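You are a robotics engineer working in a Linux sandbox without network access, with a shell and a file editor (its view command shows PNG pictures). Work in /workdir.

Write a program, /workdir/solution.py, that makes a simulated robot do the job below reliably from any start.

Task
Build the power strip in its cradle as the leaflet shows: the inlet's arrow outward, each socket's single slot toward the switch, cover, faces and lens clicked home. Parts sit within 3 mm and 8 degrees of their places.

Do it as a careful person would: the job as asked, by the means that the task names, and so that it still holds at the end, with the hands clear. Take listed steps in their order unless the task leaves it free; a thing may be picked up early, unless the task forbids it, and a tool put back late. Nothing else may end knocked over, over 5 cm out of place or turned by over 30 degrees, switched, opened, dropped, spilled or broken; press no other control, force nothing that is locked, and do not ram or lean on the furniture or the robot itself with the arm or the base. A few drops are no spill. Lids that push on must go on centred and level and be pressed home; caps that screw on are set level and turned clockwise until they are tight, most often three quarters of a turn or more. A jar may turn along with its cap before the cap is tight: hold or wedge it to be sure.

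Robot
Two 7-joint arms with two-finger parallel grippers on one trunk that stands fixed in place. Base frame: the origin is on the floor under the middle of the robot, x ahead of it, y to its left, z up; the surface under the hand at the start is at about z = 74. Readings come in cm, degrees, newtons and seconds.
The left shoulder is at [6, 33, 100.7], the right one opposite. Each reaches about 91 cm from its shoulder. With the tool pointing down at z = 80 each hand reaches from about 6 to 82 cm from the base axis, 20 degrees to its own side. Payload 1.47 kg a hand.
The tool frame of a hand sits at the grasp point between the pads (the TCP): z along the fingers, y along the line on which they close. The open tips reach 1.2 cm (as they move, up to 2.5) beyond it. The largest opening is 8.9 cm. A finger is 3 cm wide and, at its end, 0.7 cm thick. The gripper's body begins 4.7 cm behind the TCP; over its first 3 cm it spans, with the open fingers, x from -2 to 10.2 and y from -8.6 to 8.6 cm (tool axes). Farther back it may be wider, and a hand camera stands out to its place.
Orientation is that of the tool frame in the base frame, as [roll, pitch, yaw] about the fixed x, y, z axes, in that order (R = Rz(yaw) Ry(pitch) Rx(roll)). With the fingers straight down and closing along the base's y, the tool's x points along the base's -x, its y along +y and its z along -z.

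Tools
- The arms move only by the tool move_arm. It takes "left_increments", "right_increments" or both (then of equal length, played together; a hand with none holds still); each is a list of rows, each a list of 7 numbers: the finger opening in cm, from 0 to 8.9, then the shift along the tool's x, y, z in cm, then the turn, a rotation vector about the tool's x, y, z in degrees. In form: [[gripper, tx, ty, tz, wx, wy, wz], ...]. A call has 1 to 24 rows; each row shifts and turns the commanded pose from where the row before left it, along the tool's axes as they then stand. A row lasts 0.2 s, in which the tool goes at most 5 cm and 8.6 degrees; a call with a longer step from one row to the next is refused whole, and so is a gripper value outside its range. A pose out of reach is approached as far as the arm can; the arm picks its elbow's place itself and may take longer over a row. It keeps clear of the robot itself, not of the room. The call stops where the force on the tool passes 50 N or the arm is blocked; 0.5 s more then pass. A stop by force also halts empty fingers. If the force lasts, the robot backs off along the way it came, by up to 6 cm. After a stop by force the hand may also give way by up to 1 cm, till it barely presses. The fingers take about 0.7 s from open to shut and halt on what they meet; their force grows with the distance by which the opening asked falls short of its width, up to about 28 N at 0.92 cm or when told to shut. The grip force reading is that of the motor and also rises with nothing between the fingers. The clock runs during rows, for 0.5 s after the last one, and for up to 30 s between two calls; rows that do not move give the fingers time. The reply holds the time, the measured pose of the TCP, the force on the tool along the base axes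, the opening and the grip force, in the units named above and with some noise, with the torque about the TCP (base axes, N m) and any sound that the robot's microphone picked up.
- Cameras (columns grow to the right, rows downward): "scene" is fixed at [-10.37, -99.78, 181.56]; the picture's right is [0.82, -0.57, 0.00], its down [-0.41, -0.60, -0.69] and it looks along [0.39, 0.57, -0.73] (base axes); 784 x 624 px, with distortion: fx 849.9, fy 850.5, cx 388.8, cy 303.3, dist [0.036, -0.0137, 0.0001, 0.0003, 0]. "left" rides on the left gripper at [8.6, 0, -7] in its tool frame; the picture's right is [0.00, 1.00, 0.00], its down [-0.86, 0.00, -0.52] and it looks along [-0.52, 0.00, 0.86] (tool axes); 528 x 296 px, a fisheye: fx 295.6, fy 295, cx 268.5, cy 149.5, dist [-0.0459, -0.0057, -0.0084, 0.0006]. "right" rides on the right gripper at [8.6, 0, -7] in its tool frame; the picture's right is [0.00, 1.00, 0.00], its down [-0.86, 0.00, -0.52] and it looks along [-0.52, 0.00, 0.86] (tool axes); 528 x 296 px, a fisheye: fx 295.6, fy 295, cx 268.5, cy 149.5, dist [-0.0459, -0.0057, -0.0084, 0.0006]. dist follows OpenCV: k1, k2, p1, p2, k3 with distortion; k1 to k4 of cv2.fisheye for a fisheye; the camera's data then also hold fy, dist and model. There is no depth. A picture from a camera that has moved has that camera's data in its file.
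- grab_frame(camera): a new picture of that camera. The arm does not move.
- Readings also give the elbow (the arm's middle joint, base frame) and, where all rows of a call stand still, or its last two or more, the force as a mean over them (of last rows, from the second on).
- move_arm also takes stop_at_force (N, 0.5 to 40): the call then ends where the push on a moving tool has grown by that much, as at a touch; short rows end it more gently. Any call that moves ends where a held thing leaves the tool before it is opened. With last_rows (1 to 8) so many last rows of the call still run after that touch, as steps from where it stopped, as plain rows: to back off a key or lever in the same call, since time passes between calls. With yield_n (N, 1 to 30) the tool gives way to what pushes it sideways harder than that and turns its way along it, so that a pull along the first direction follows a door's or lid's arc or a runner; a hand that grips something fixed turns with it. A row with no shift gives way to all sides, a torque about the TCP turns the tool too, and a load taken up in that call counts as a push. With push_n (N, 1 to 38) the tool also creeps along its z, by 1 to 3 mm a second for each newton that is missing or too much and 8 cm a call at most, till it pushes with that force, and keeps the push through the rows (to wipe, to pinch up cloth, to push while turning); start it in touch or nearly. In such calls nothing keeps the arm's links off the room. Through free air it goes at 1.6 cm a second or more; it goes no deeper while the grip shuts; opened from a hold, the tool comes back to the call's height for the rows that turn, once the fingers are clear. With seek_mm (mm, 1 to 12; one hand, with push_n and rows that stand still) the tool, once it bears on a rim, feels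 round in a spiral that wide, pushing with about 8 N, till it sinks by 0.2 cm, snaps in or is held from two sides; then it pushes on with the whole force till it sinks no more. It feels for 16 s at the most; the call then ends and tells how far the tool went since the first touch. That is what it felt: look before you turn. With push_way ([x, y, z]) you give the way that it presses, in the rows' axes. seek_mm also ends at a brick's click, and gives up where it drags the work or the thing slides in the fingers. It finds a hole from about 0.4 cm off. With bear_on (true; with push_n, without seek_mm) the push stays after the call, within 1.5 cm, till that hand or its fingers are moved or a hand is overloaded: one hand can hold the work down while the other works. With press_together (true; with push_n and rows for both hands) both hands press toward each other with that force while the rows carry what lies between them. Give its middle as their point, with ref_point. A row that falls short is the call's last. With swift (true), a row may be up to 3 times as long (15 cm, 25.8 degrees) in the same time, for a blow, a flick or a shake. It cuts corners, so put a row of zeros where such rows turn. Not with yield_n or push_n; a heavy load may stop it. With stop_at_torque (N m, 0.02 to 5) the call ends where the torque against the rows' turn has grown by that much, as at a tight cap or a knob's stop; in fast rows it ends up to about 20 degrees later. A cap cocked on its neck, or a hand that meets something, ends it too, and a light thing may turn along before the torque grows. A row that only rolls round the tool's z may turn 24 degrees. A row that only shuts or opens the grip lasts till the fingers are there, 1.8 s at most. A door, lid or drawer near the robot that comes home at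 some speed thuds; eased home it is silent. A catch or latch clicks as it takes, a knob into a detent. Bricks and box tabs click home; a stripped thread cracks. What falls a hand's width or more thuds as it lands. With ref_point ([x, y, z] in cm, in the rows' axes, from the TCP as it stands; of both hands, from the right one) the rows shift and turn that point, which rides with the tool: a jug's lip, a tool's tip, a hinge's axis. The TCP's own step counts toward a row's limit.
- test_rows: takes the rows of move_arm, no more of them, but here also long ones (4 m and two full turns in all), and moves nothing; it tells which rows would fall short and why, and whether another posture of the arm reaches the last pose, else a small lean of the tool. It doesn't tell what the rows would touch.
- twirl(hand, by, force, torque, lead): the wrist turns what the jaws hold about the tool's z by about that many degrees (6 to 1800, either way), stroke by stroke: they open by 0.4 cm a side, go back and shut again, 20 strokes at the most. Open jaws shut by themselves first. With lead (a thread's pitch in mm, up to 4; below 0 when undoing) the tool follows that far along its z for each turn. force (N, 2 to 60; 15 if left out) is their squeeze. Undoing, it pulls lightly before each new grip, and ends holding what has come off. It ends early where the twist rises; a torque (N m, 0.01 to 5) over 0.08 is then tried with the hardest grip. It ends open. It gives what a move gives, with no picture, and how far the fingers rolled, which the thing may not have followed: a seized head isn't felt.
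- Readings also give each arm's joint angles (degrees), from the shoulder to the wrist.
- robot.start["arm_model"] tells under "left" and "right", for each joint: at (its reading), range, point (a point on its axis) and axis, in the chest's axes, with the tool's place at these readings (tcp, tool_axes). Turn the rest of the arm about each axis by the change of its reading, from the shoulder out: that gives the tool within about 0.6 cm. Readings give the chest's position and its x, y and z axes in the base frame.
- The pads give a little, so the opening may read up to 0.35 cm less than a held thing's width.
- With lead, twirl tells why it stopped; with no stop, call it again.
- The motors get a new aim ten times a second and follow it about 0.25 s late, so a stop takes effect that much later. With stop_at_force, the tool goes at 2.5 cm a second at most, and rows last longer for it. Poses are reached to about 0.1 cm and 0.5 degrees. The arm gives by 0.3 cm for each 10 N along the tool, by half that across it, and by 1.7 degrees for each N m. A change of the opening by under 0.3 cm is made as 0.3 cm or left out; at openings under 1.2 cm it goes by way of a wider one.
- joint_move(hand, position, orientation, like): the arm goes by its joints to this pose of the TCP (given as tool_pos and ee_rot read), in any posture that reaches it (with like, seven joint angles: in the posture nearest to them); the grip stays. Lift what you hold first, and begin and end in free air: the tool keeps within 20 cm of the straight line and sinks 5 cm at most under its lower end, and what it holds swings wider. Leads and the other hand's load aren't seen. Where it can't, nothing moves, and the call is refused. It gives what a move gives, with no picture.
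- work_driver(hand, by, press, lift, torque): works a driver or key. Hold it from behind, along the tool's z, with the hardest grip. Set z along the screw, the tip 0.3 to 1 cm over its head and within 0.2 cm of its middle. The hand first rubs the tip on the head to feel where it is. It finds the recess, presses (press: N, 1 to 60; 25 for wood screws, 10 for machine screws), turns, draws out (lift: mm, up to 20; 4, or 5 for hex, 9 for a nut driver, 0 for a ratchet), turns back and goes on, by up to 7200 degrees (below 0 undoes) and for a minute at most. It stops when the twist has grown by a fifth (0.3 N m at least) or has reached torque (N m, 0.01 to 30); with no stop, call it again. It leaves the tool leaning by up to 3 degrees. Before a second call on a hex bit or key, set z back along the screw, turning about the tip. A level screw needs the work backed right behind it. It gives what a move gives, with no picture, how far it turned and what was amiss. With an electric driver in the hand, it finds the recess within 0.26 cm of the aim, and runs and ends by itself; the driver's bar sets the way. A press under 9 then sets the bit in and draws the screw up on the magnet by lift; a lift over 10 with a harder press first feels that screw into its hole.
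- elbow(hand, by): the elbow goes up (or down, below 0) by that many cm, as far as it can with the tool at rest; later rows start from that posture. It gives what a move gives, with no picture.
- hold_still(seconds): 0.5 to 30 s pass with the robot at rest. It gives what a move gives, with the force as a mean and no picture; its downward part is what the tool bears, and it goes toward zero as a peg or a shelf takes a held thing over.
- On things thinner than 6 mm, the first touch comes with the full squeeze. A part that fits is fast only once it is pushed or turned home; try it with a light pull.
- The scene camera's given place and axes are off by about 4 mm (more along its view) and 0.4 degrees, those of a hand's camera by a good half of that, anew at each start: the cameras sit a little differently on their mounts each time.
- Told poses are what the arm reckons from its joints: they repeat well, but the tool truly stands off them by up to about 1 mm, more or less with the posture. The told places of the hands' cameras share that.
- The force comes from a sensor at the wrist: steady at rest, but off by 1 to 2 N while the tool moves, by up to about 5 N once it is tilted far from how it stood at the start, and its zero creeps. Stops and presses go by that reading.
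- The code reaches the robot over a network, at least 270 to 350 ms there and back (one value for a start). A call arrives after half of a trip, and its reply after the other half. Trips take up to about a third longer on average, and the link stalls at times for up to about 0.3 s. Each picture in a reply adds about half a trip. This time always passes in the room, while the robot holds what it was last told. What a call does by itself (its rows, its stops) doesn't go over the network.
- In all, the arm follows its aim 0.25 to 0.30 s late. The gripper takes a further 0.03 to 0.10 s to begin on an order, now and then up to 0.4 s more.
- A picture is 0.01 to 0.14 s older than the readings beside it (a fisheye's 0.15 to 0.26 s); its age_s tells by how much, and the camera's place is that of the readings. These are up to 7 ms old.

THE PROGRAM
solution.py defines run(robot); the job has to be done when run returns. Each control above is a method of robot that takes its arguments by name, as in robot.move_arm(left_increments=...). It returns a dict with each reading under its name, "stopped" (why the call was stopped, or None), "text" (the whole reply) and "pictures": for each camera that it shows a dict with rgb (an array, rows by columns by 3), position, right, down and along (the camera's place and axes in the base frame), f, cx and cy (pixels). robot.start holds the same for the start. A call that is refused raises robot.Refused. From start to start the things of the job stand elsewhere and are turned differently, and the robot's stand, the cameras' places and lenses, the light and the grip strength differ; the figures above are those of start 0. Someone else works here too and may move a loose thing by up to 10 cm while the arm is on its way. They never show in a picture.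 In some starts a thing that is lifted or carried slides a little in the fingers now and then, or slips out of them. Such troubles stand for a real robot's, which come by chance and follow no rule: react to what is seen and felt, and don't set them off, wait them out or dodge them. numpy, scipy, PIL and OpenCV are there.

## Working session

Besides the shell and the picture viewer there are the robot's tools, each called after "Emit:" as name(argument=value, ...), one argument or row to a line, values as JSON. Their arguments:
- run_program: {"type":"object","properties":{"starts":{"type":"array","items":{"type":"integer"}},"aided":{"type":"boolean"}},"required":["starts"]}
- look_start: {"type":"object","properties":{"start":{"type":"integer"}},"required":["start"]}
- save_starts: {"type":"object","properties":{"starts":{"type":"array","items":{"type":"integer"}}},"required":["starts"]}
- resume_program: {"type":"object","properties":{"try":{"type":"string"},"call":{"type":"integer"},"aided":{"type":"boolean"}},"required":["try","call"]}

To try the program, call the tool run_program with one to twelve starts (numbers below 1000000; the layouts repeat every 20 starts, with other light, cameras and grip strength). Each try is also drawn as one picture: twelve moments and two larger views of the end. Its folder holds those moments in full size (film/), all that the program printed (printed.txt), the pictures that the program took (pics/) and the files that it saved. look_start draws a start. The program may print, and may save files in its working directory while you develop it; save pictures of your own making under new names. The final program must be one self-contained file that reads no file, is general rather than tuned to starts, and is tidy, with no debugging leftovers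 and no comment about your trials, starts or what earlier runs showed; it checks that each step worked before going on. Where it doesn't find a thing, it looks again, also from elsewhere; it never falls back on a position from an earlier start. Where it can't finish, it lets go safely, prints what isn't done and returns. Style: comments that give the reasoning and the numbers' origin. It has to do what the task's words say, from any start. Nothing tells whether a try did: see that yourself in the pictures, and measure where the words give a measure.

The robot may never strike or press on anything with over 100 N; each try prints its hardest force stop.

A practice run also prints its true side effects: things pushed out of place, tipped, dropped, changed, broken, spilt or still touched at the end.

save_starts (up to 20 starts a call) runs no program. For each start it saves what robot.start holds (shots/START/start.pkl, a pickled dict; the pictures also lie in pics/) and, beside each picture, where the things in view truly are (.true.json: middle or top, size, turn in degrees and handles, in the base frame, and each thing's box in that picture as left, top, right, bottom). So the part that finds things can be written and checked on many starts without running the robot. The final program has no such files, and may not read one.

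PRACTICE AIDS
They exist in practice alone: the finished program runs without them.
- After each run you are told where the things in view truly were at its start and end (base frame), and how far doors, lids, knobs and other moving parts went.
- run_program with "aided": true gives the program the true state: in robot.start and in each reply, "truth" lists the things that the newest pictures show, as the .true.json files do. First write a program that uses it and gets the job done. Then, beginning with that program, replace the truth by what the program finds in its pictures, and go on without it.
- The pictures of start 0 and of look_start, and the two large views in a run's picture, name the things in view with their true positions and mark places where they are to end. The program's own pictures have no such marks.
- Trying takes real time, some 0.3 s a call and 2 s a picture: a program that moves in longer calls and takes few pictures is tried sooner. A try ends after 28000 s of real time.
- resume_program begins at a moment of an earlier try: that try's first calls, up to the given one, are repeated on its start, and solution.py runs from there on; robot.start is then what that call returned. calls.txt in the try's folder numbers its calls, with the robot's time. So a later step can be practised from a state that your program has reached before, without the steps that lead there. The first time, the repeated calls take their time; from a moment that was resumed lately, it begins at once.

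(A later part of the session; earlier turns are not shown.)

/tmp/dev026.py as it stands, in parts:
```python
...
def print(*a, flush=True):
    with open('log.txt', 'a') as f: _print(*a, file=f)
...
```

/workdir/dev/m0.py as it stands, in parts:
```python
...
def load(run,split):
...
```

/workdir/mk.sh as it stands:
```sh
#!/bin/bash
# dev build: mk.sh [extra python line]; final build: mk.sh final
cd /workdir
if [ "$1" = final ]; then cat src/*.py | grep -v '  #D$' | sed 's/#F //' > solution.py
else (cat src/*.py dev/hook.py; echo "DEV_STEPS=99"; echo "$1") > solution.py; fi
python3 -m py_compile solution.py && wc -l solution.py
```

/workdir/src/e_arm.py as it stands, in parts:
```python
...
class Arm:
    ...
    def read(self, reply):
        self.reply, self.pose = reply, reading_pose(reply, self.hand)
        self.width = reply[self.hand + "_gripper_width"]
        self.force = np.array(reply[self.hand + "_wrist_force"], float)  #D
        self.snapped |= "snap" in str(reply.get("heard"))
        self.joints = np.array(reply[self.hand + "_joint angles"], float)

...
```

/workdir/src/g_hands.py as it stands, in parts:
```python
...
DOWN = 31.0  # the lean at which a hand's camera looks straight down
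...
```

```bash
cd /workdir && sed -n 150,260p dev/hook.py; ls dev; cat res.sh; cat dev/sh.py; ls runs/031_start51/pics | sed -n 40,70p | tr '\n' ' '
```

```text
    return _insert(job, plan)
Job.insert = _insert2
def _play2(arm, poses, **options):
    k = DEV.get('drop')
    if k is None or k < 0 or not arm.load or options or norm((poses[-1] @ arm.load[1] - DEV['goal'])[:2, 3]) > .5: return _play(arm, poses, **options)
    DEV['drop'] = None
    if len(poses) > 24: _play(arm, poses[:-12]); poses = poses[-12:]
    steps = [untwist(inv(a) @ b) for a, b in zip([arm.aim] + poses, poses)]
    wide = arm.width + 1.0
    rows = [[float(v) for v in (arm.opening if i < len(steps) - 1 - k else wide, *s)] for i, s in enumerate(steps)]
    arm.read(arm.robot.move_arm(**{arm.hand + '_increments': rows})); arm.aim = arm.pose; arm.opening = wide
    (thing, held), arm.load = arm.load, None
    dbg('DROPPED', thing.kind.name, k, (arm.pose @ held)[:3, 3]); DEV['lost'] = thing.kind.part, (arm.pose @ held)[:3, 3]
    raise Slip(thing.kind, (arm.pose @ held)[:3, 3])
Arm.play = _play2
_seat = Job.seat
def _seat2(job, arm, T):
    if DEV.get('drop') is not None and DEV['drop'] < 0:
        DEV['drop'] = None
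        (thing, held), arm.load = arm.load, None
        arm.grip(arm.width + 1.0)
        dbg('DROPPED', thing.kind.name, -1, (arm.pose @ held)[:3, 3]); DEV['lost'] = thing.kind.part, (arm.pose @ held)[:3, 3]
        raise Slip(thing.kind, (arm.pose @ held)[:3, 3])
    return _seat(job, arm, T)
Job.seat = _seat2
_look_at = Hands.look_at
class _Lost(BaseException): pass
_search = Hands.search
def _search2(job, kind, near):
    DEV['looks'] = 0
    try: return _search(job, kind, near)
    finally: DEV['looks'] = None
def _look_at2(job, point, distance, yaws, leans):
    if DEV_RECORD and DEV.get('looks') is not None and distance >= 30:
        DEV['looks'] += 1
        if DEV['looks'] > 3 and DEV.get('lost'):
            kind, where = DEV['lost']; p = np.array([where[0], where[1], job.bench.level + 2]); dbg_state(job)
            for d, yaw, leans in [(26, 180, (DOWN, 15)), (26, 90, (DOWN, 15))] + [(20, y, (5, 20)) for y in (45, 135, 225, 315)]:
                v = _look_at(job, p, d, [yaw], leans)
                if v: _keep('stray', v, job.bench.things, kind=kind.name, where=where); _draw(v, [], 'stray')
            dbg('LOST', kind.name, where, [(u['name'], u['centre'], u['yaw'], u['tilt']) for u in DEV.get('truth') or [] if u.get('tilt', 0) > 3])
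            raise _Lost()
    return _look_at(job, point, distance, yaws, leans)
Hands.search = _search2; Hands.look_at = _look_at2
_run2 = run
def run(robot):
    try: _run2(robot)
    except _Lost: _print('LOST', DEV['job'].done, DEV['lost'][0].name, [l.split('DROPPED ')[1][:16] for l in open('log.txt') if 'DROPPED' in l])
a1.py
c1.py
cases.pkl
e1.py
e2.py
e3.py
e4.py
e5.py
ed.py
f1.py
f2.py
f3.py
fit1.pkl
fit2.pkl
fit3.pkl
geo.py
hook.py
i1.py
k1.py
l.sh
lib.py
m0.py
m1.py
m2.py
m3.py
m4.py
m5.py
p1.py
p2.py
p3.py
q1.py
q2.py
q3.py
q4.py
q5.py
r1.py
r2.py
s1.py
s2.py
sh.py
sl.py
src_r23b
st.py
t1.py
t2.py
t3.py
t4.py
t5.py
t6.py
t7.py
t8.py
t9.py
xlib.py
y0.py
y1.py
y2.py
y3.py
y4.py
y5.py
y6.py
z.py
z1.py
z2.py
z3.py
z4.py
#!/bin/bash
# res.sh RUN CALL [extra line]: dev build that goes on from that run's saved state
cd /workdir; ./mk.sh "$3"
python3 - $1 $2 >> solution.py <<'P'
import sys,glob,base64,zlib
r=sys.argv[1].split(':'); f=glob.glob('/workdir/runs/%03d_%s/state%04d.pkl'%(int(r[0]),'start'+r[1] if r[1:] else '*',int(sys.argv[2])))[0]
print('RESUME=(%d,%r)'%(int(sys.argv[2]),base64.b64encode(zlib.compress(open(f,'rb').read())).decode()))
P
import sys,glob,cv2,numpy as np
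# sh.py RUN[:START] cols pattern...
r=sys.argv[1].split(':')
d=glob.glob('/workdir/runs/%03d_%s'%(int(r[0]),'start'+r[1] if r[1:] else '*'))[0]; cols=int(sys.argv[2])
fs=sum([sorted(glob.glob(f'{d}/v{p}*.jpg')) for p in sys.argv[3:]],[])
ims=[]
for f in fs:
    im=cv2.imread(f); cv2.putText(im,f.split('/')[-1][:-4],(5,20),0,.7,(0,255,255),2)
    w=min(1056,1700//cols); ims.append(cv2.resize(im,(w,w*592//1056),interpolation=cv2.INTER_AREA))
ims+=[ims[0]*0]*(-len(ims)%cols)
cv2.imwrite('/tmp/a.png',np.vstack([np.hstack(ims[i:i+cols]) for i in range(0,len(ims),cols)]))
083_right.png 088_right.json 088_right.png 092_right.json 092_right.png 097_right.json 097_right.png 100_right.json 100_right.png 108_right.json 108_right.png 112_right.json 112_right.png 115_right.json 115_right.png 117_right.json 117_right.png 120_right.json 120_right.png 123_right.json 123_right.png 126_right.json 126_right.png 130_right.json 130_right.png 132_right.json 132_right.png 134_right.json 134_right.png 137_right.json 137_right.png 
```

```bash
cd /workdir && cat dev/xlib.py; python3 - <<'EOF'
import cv2,numpy as np
ims=[cv2.imread(f'/workdir/runs/031_start51/pics/{n}_right.png') for n in ('083','088','092','097','100','108')]
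ims=[cv2.resize(i,None,fx=1.5,fy=1.5,interpolation=cv2.INTER_CUBIC) for i in ims]
cv2.imwrite('/tmp/a.png',np.vstack([np.hstack(ims[i:i+2]) for i in (0,2,4)]))
EOF
```

```text
import numpy as np, cv2, pickle
from scipy.spatial.transform import Rotation as Rot
def Rz(a): return Rot.from_euler('z',a,degrees=True).as_matrix()
def Ry(a): return Rot.from_euler('y',a,degrees=True).as_matrix()
def Rx(a): return Rot.from_euler('x',a,degrees=True).as_matrix()
DOWN=np.diag([-1.,1,-1])
class X:
    def __init__(s,robot):
        s.r=robot; s.last=robot.start; s.g={h:8.9 for h in('left','right')}; s.n=0; s.log=[]
    def pose(s,h):
        return np.array(s.last[h+'_tool_pos'],float),Rot.from_euler('xyz',s.last[h+'_ee_rot'],degrees=True).as_matrix()
    def go(s,h,p,R,g=None,step=4.5,**kw):
        p0,R0=s.pose(h); p=np.array(p,float)
        if g is not None: s.g[h]=g
        rv=Rot.from_matrix(R0.T@R).as_rotvec(degrees=True)
        n=int(max(1,np.ceil(np.linalg.norm(p-p0)/step),np.ceil(np.linalg.norm(rv)/8)))
        rows=[];Rc=R0
        for i in range(n):
            rows.append([s.g[h]]+list(map(float,Rc.T@(p-p0)/n))+list(map(float,rv/n)))
            Rc=Rc@Rot.from_rotvec(rv/n,degrees=True).as_matrix()
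        for k in range(0,n,24):
            s.last=s.r.move_arm(**{h+'_increments':rows[k:k+24]},**kw)
            if s.last['stopped']: print('STOP',s.last['stopped']); break
        p1,R1=s.pose(h)
        print(h,'t',s.last['time_s'],'err',np.round(p1-p,2),np.round(Rot.from_matrix(R1@R.T).as_rotvec(degrees=True),2),'F',s.last[h+'_wrist_force'],'w',s.last[h+'_gripper_width'],s.last[h+'_grip_force'],'J',s.last[h+'_joint angles'],list(s.last.get('pictures',{})))
        return s.last
    def shot(s,c,name=None):
        r=s.r.grab_frame(camera=c); p=dict(r['pictures'][c]); p['name']=name
        if c!='scene': p['tool']=s.pose(c)
        s.log.append(p); return p
    def save(s): pickle.dump(s.log,open('log.pkl','wb'))
class Kin:
    def __init__(s,robot,h):
        m=robot.start['arm_model'][h]; s.at=np.array(m['at']); s.lim=np.array(m['range'])
        A=np.array(robot.start['chest axes'],float).T; o=np.array(robot.start['chest position'])
        s.pt=np.array(m['point'])@A.T+o; s.ax=np.array(m['axis'])@A.T; s.ax/=np.linalg.norm(s.ax,axis=1)[:,None]
        s.p0=A@np.array(m['tcp'])+o; s.R0=A@np.array(m['tool_axes']).T; s.h=h
    def fk(s,q):
        R=np.eye(3);t=np.zeros(3);P=[];A=[]
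        M=Rot.from_rotvec(s.ax*np.radians(q-s.at)[:,None]).as_matrix()
        for i in range(7):
            P.append(R@s.pt[i]+t);A.append(R@s.ax[i])
            t=t+R@(s.pt[i]-M[i]@s.pt[i]);R=R@M[i]
        return R@s.p0+t,R@s.R0,np.array(P),np.array(A)
    def ik(s,p,R):
        az=np.degrees(np.arctan2(p[1]-s.pt[0][1],p[0]-s.pt[0][0]))
        q=np.array([az*s.ax[0][2],0,0,100,0,90,0.])
        _,R1,_,A=s.fk(q)
        d=np.degrees(np.arctan2(R[1,1],R[0,1])-np.arctan2(R1[1,1],R1[0,1]))
        q[6]=(d*np.sign(A[6][2])+180)%360-180
        for it in range(60):
            p1,R1,P,A=s.fk(q)
            e=np.r_[p-p1,30*Rot.from_matrix(R@R1.T).as_rotvec()]
            if np.linalg.norm(e)<0.02: 
                q[6]=(q[6]+180)%360-180; return q
            J=np.vstack([np.cross(A,p1-P).T,30*A.T]); J[:,2]=0
            dq=np.degrees(J.T@np.linalg.solve(J@J.T+1*np.eye(6),e))
            q+=dq*min(1,20/np.abs(dq).max())
        return None
def jm(x,h,p,R):
    k=Kin(x.r,h); q=k.ik(np.array(p,float),R); t=x.last['time_s']
    x.last=x.r.joint_move(hand=h,position=list(map(float,p)),orientation=list(map(float,Rot.from_matrix(R).as_euler('xyz',degrees=True))),like=list(map(float,q)))
    print('JM',h,np.round(q,1),x.last[h+'_joint angles'],np.round(x.pose(h)[0]-p,2),'dt',x.last['time_s']-t,x.last['stopped'])
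```

View /tmp/a.png

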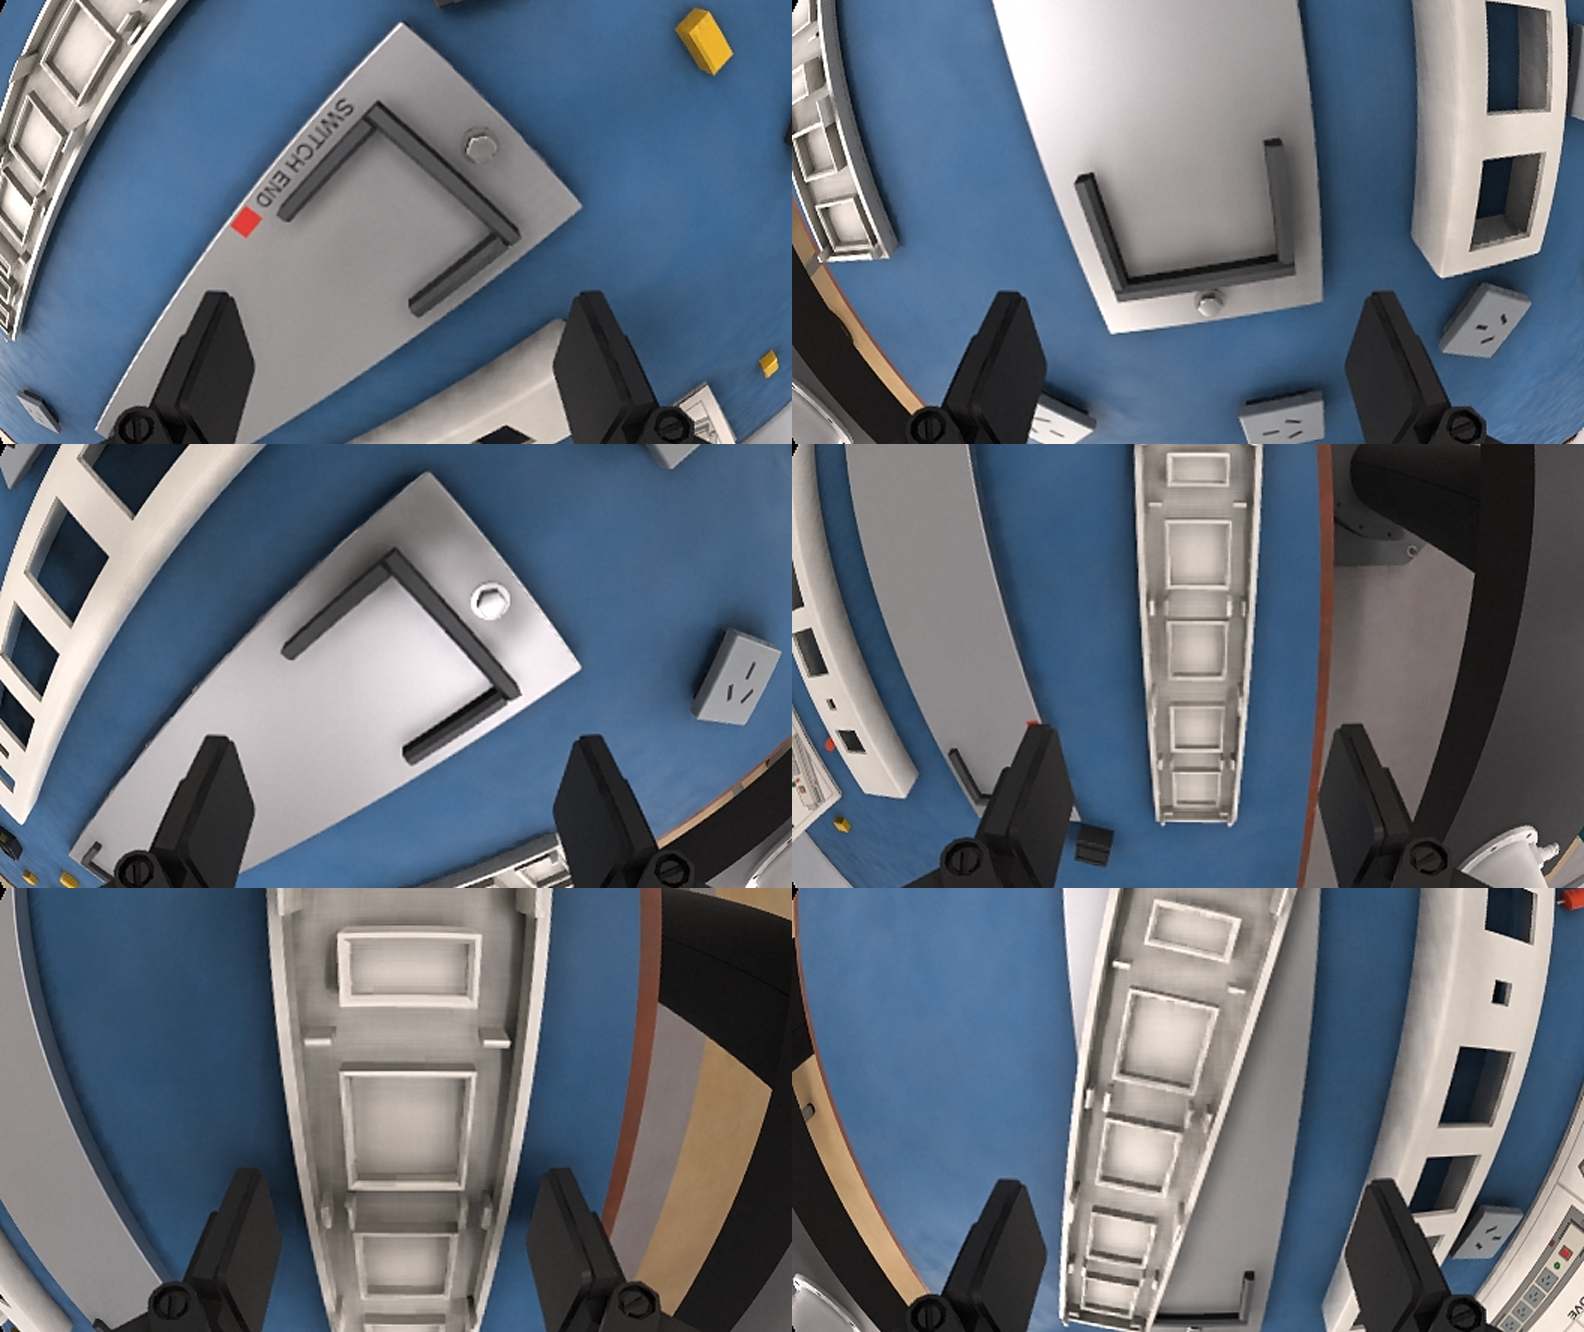

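```bash
cd /workdir && cat dev/lib.py | head -60; cat dev/y6.py | head -60; cat runs/031_start51/pics/112_right.json; python3 - <<'EOF'
import json,glob,numpy as np
for f in sorted(glob.glob('/workdir/runs/031_start51/pics/*.json'))[20:50]:
    j=json.load(open(f)); 
    if 'position' in j: print(f[-14:],np.round(j['position'],1),np.round(j['along'],2),np.round(j['right'],2))
EOF
```

```text
import pickle,json,sys,glob,time
for f in sorted(glob.glob('/workdir/src/*.py')): exec(compile(open(f).read(),f,'exec'))
np.set_printoptions(precision=2,suppress=True,linewidth=200)
NAMES={'lower shell':SHELL,'strip cover':COVER,'contact rail':RAIL,'mains inlet':INLET,'rocker switch':SWITCH,'sleeved resistor':RESISTOR,'contact block':BLOCK,'safety shutter':SHUTTER,'socket face':FACE}
class FakeArm:
    def __init__(s,st,h):
        s.lens=np.zeros(6); s.width=8.9; p=st['pictures'][h]
        T=shift(*st[h+'_tool_pos']); T[:3,:3]=Rotation.from_euler('xyz',st[h+'_ee_rot'],degrees=True).as_matrix()
        C=shift(*p['position']); C[:3,:3]=Rotation.from_matrix(np.array([p['right'],p['down'],p['along']]).T).as_matrix()
        s.mount=inv(T)@C
def draw(v,things,scale=2,gam=.8,label=True):
    im=cv2.resize((255*(v.rgb/255.)**gam).astype(np.uint8),None,fx=scale,fy=scale,interpolation=cv2.INTER_CUBIC)
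    for t in things:
        idx,_,uv,n=seen_edges(v,t.kind.shape,inv(v.pose)@t.pose)
        for u in uv: cv2.circle(im,tuple(int(round(a*16)) for a in (u+.5)*scale-.5),8,(255,0,255),-1,cv2.LINE_AA,4)
        if label and len(uv): cv2.putText(im,t.kind.name.split()[-1][:5],tuple(int(a) for a in uv.min(0)*scale),0,.45,(255,255,0),1)
    return im
def sheet(ims,cols,fn='/tmp/a.png'):
    ims=list(ims)+[ims[0]*0]*(-len(ims)%cols)
    cv2.imwrite(fn,np.vstack([np.hstack(ims[i:i+cols]) for i in range(0,len(ims),cols)])[...,::-1])
PAL=np.zeros((65,3),np.uint8); PAL[[1,2,4,8,16,32,64]]=[(40,80,160),(220,220,220),(60,60,60),(255,0,0),(230,180,0),(0,220,0),(160,0,160)]
def dbg(*a): print(*[round(float(x), 2) if isinstance(x, (float, np.floating)) else x for x in a])
def dbg_view(*a): pass
def dbg_terms(*a): pass
def dbg_things(*a): pass
def dbg_state(*a): pass
def kind_id(k): return k.name if k.part is k else k.part.name if k.stray else '%s %d' % (k.name, k.part.toppled.index(k))
KINDS={kind_id(k): k for p in list(globals().values()) if isinstance(p, Kind) for k in [p] + p.toppled}
class A0: pass
def records(run):
    d=glob.glob('/workdir/runs/%03d_*'%run)[0]; out=[]
    with open(d+'/log.pkl','rb') as f:
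        while True:
            try: out.append(pickle.load(f))
            except EOFError: return out
def view_of(r,arm=None):
    if arm is None: arm=A0(); arm.lens=r['lens']
    arm.mount=r['mount']; arm.width=r['width']; arm.hand=r['hand']
    return View({**r['pic'],'rgb':cv2.imdecode(r['pic']['png'],1)},arm)
def things_of(r):
    out=[]
    for n,p,l,sf in r['things']: t=Thing(KINDS[n],p,sf); t.loose=l; out.append(t)
    return out
class _U(pickle.Unpickler):
    def persistent_load(s,i):
        if i in ('robot','refused'): return None
        if i[:4]=='cls:': return globals()[i[4:]]
        return KINDS[i[5:]]
def rundir(run): return glob.glob('/workdir/runs/%03d_*'%run if isinstance(run,int) else '/workdir/runs/%03d_start%d'%run)[0]
def state(run,k=0):
    fs=sorted(glob.glob(rundir(run)+'/state*.pkl')); j=Job.__new__(Job); j.__dict__.update(_U(open(fs[k],'rb')).load()); j.bench.upset=None; j.trims={}; j.tried=[]; [setattr(t,'might_be',None) for t in j.bench.things]; return j
def records(run):
    out=[]
    with open(rundir(run)+'/log.pkl','rb') as f:
        while True:
            try: out.append(pickle.load(f))
            except EOFError: return out
def dbg_find(*a): pass
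def rs(s): return tuple(map(int,s.split(':'))) if ':' in s else int(s)
def dbg_tries(*a): pass
# evaluate find_stray on the recorded cases: y6.py [regex]
exec(open('/workdir/dev/lib.py').read())
import re, multiprocessing as mp, warnings
warnings.simplefilter('ignore')
MSG=[]
import os; exec(os.environ.get('X',''))
def dbg(*a): MSG.append(a)
CASES=[c for c in pickle.load(open('/workdir/dev/cases.pkl','rb')) if re.search(sys.argv[1] if sys.argv[1:] else '',c['id']+c['part'])]
if os.environ.get('FALSE'):
    CASES=[{**c,'part':p,'truth':[]} for c in CASES for p in {'shutter':['contact block','lens'],'contact block':['shutter','resistor'],'resistor':['switch'],'switch':['inlet']}.get(c['part'],[])]
    CASES=[c for n,c in enumerate(CASES) if n%5!=4 and not(c['part']=='inlet')]
def one(i):
    c=CASES[i]; t0=time.process_time(); part=KINDS[c['part']]
    t=find_stray(part,[view_of(r) for r in c['views']],c['centre'],things_of(c)); m=MSG[-1][1]
    if not m: return '%s none'%c['id']
    return '%s %s %s err %s tilt %.0f/%s sc %.0f sup %.2f %s %.0fs'%(c['id'],c['part'][-5:],'Y' if t else 'n',c['truth'] and '%.1f'%norm(m[0]-c['truth'][0]),m[1],c['truth'] and c['truth'][1],m[2],np.nanmedian(m[3]),' '.join('%.2f'%x for x in m[4:]),time.process_time()-t0)
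if __name__=='__main__':
    cv2.setNumThreads(1)
    with mp.Pool(2) as p:
        for m in p.imap(one,range(len(CASES))): print(m,flush=True)
{"position": [51.82, -3.38, 112.04], "right": [-0.0009, -1.0, -0.0007], "down": [-1.0, 0.0009, 0.0029], "along": [-0.0029, 0.0007, -1.0], "f": 295.6, "cx": 268.5, "cy": 149.5, "fy": 295.0, "dist": [-0.0459, -0.0057, -0.0084, 0.0006], "model": "fisheye", "age_s": 0.238}088_right.json [53.3 -9.5 88. ] [-0.09 -0.51 -0.85] [ 0.98 -0.19  0.01]
092_right.json [ 57.8 -22.6  88. ] [-0.39  0.34 -0.86] [-0.66 -0.75  0.  ]
097_right.json [36.1 -8.8 94.8] [ 0.06  0.51 -0.86] [-0.99  0.1  -0.01]
100_right.json [36.1 -8.9 83.6] [ 0.06  0.51 -0.86] [-0.99  0.1  -0.01]
108_right.json [51.8  5.3 90.4] [ 0.   -0.52 -0.86] [ 1. -0.  0.]
112_right.json [ 51.8  -3.4 112. ] [-0.  0. -1.] [-0. -1. -0.]
115_right.json [ 43.9  -3.3 112. ] [-0.  0. -1.] [-0. -1. -0.]
117_right.json [ 59.8  -3.3 112. ] [-0. -0. -1.] [-0. -1.  0.]
120_right.json [ 50. -10. 112.] [-0. -0. -1.] [-0. -1.  0.]
123_right.json [ 50.1  10.  112.1] [-0.01  0.   -1.  ] [ 0. -1. -0.]
126_right.json [ 68.1 -10.1 112. ] [-0.  0. -1.] [-0. -1. -0.]
130_right.json [ 32.1 -10.1 112. ] [-0.  0. -1.] [-0.5  -0.86  0.  ]
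132_right.json [ 68.2  10.  112. ] [-0.  0. -1.] [-0. -1. -0.]
134_right.json [ 32.  10. 112.] [ 0.  0. -1.] [ 0. -1. -0.]
137_right.json [ 50.1 -30.1 112. ] [ 0.  0. -1.] [-0. -1. -0.]
139_right.json [ 82.2  -9.9 112. ] [-0.  0. -1.] [-0. -1. -0.]
141_right.json [ 68.1 -30.  111.9] [-0.01  0.   -1.  ] [ 0. -1. -0.]
145_right.json [ 66.7   9.7 108.9] [ 0.4   0.   -0.91] [-0. -1. -0.]
147_right.json [ 32.1 -30.1 112.1] [-0.  0. -1.] [-0.87 -0.5   0.  ]
/152_left.json [ 50.   30.  112.1] [ 0.   -0.01 -1.  ] [-0.01 -1.    0.01]
/154_left.json [ 68.1  30.  112.2] [ 0.01  0.   -1.  ] [-0.01 -1.   -0.  ]
/156_left.json [ 31.9  29.9 111.8] [ 0.  0. -1.] [-0.87 -0.5  -0.  ]
160_right.json [ 82.1 -30.  112.1] [-0.01  0.   -1.  ] [ 0.5  -0.87 -0.01]
/164_left.json [ 82.   30.1 112.3] [ 0. -0. -1.] [-0. -1.  0.]
169_right.json [ 50. -50. 112.] [-0.  0. -1.] [ 0. -1. -0.]
171_right.json [ 68.1 -50.  112.1] [-0.01 -0.   -1.  ] [ 0. -1.  0.]
174_right.json [ 32.2 -50.  112.1] [-0.  0. -1.] [ 0.5  -0.87 -0.  ]
/178_left.json [ 50.1  50.  112.2] [ 0. -0. -1.] [-0. -1.  0.]
182_right.json [ 82.1 -50.  111.9] [-0.  0. -1.] [-0. -1. -0.]
/186_left.json [ 68.1  50.  112.2] [ 0. -0. -1.] [-0. -1.  0.]
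```

```bash
cd /workdir && python3 - <<'EOF'
s=open('dev/hook.py').read()
s=s.replace("for d, yaw, leans in [(26, 180, (DOWN, 15)), (26, 90, (DOWN, 15))] + [(20, y, (5, 20)) for y in (45, 135, 225, 315)]:",
"for d, yaw, leans in [(26 + 10 * kind.long, 180, (DOWN, 15)), (26 + 10 * kind.long, 90, (DOWN, 15))] + [(20 + 10 * kind.long, y, (5, 20)) for y in (45, 135, 225, 315)]:")
open('dev/hook.py','w').write(s)
EOF
./mk.sh 'DEV_RECORD=True; DEV_STEPS=15; DEV_DROP=lambda rng,step,seed: int(rng.integers(0,4)) if step==14 or step==0 and seed%3==0 or step in (1,2) and seed%3<2 else None'
```

```text
2319 solution.py
```

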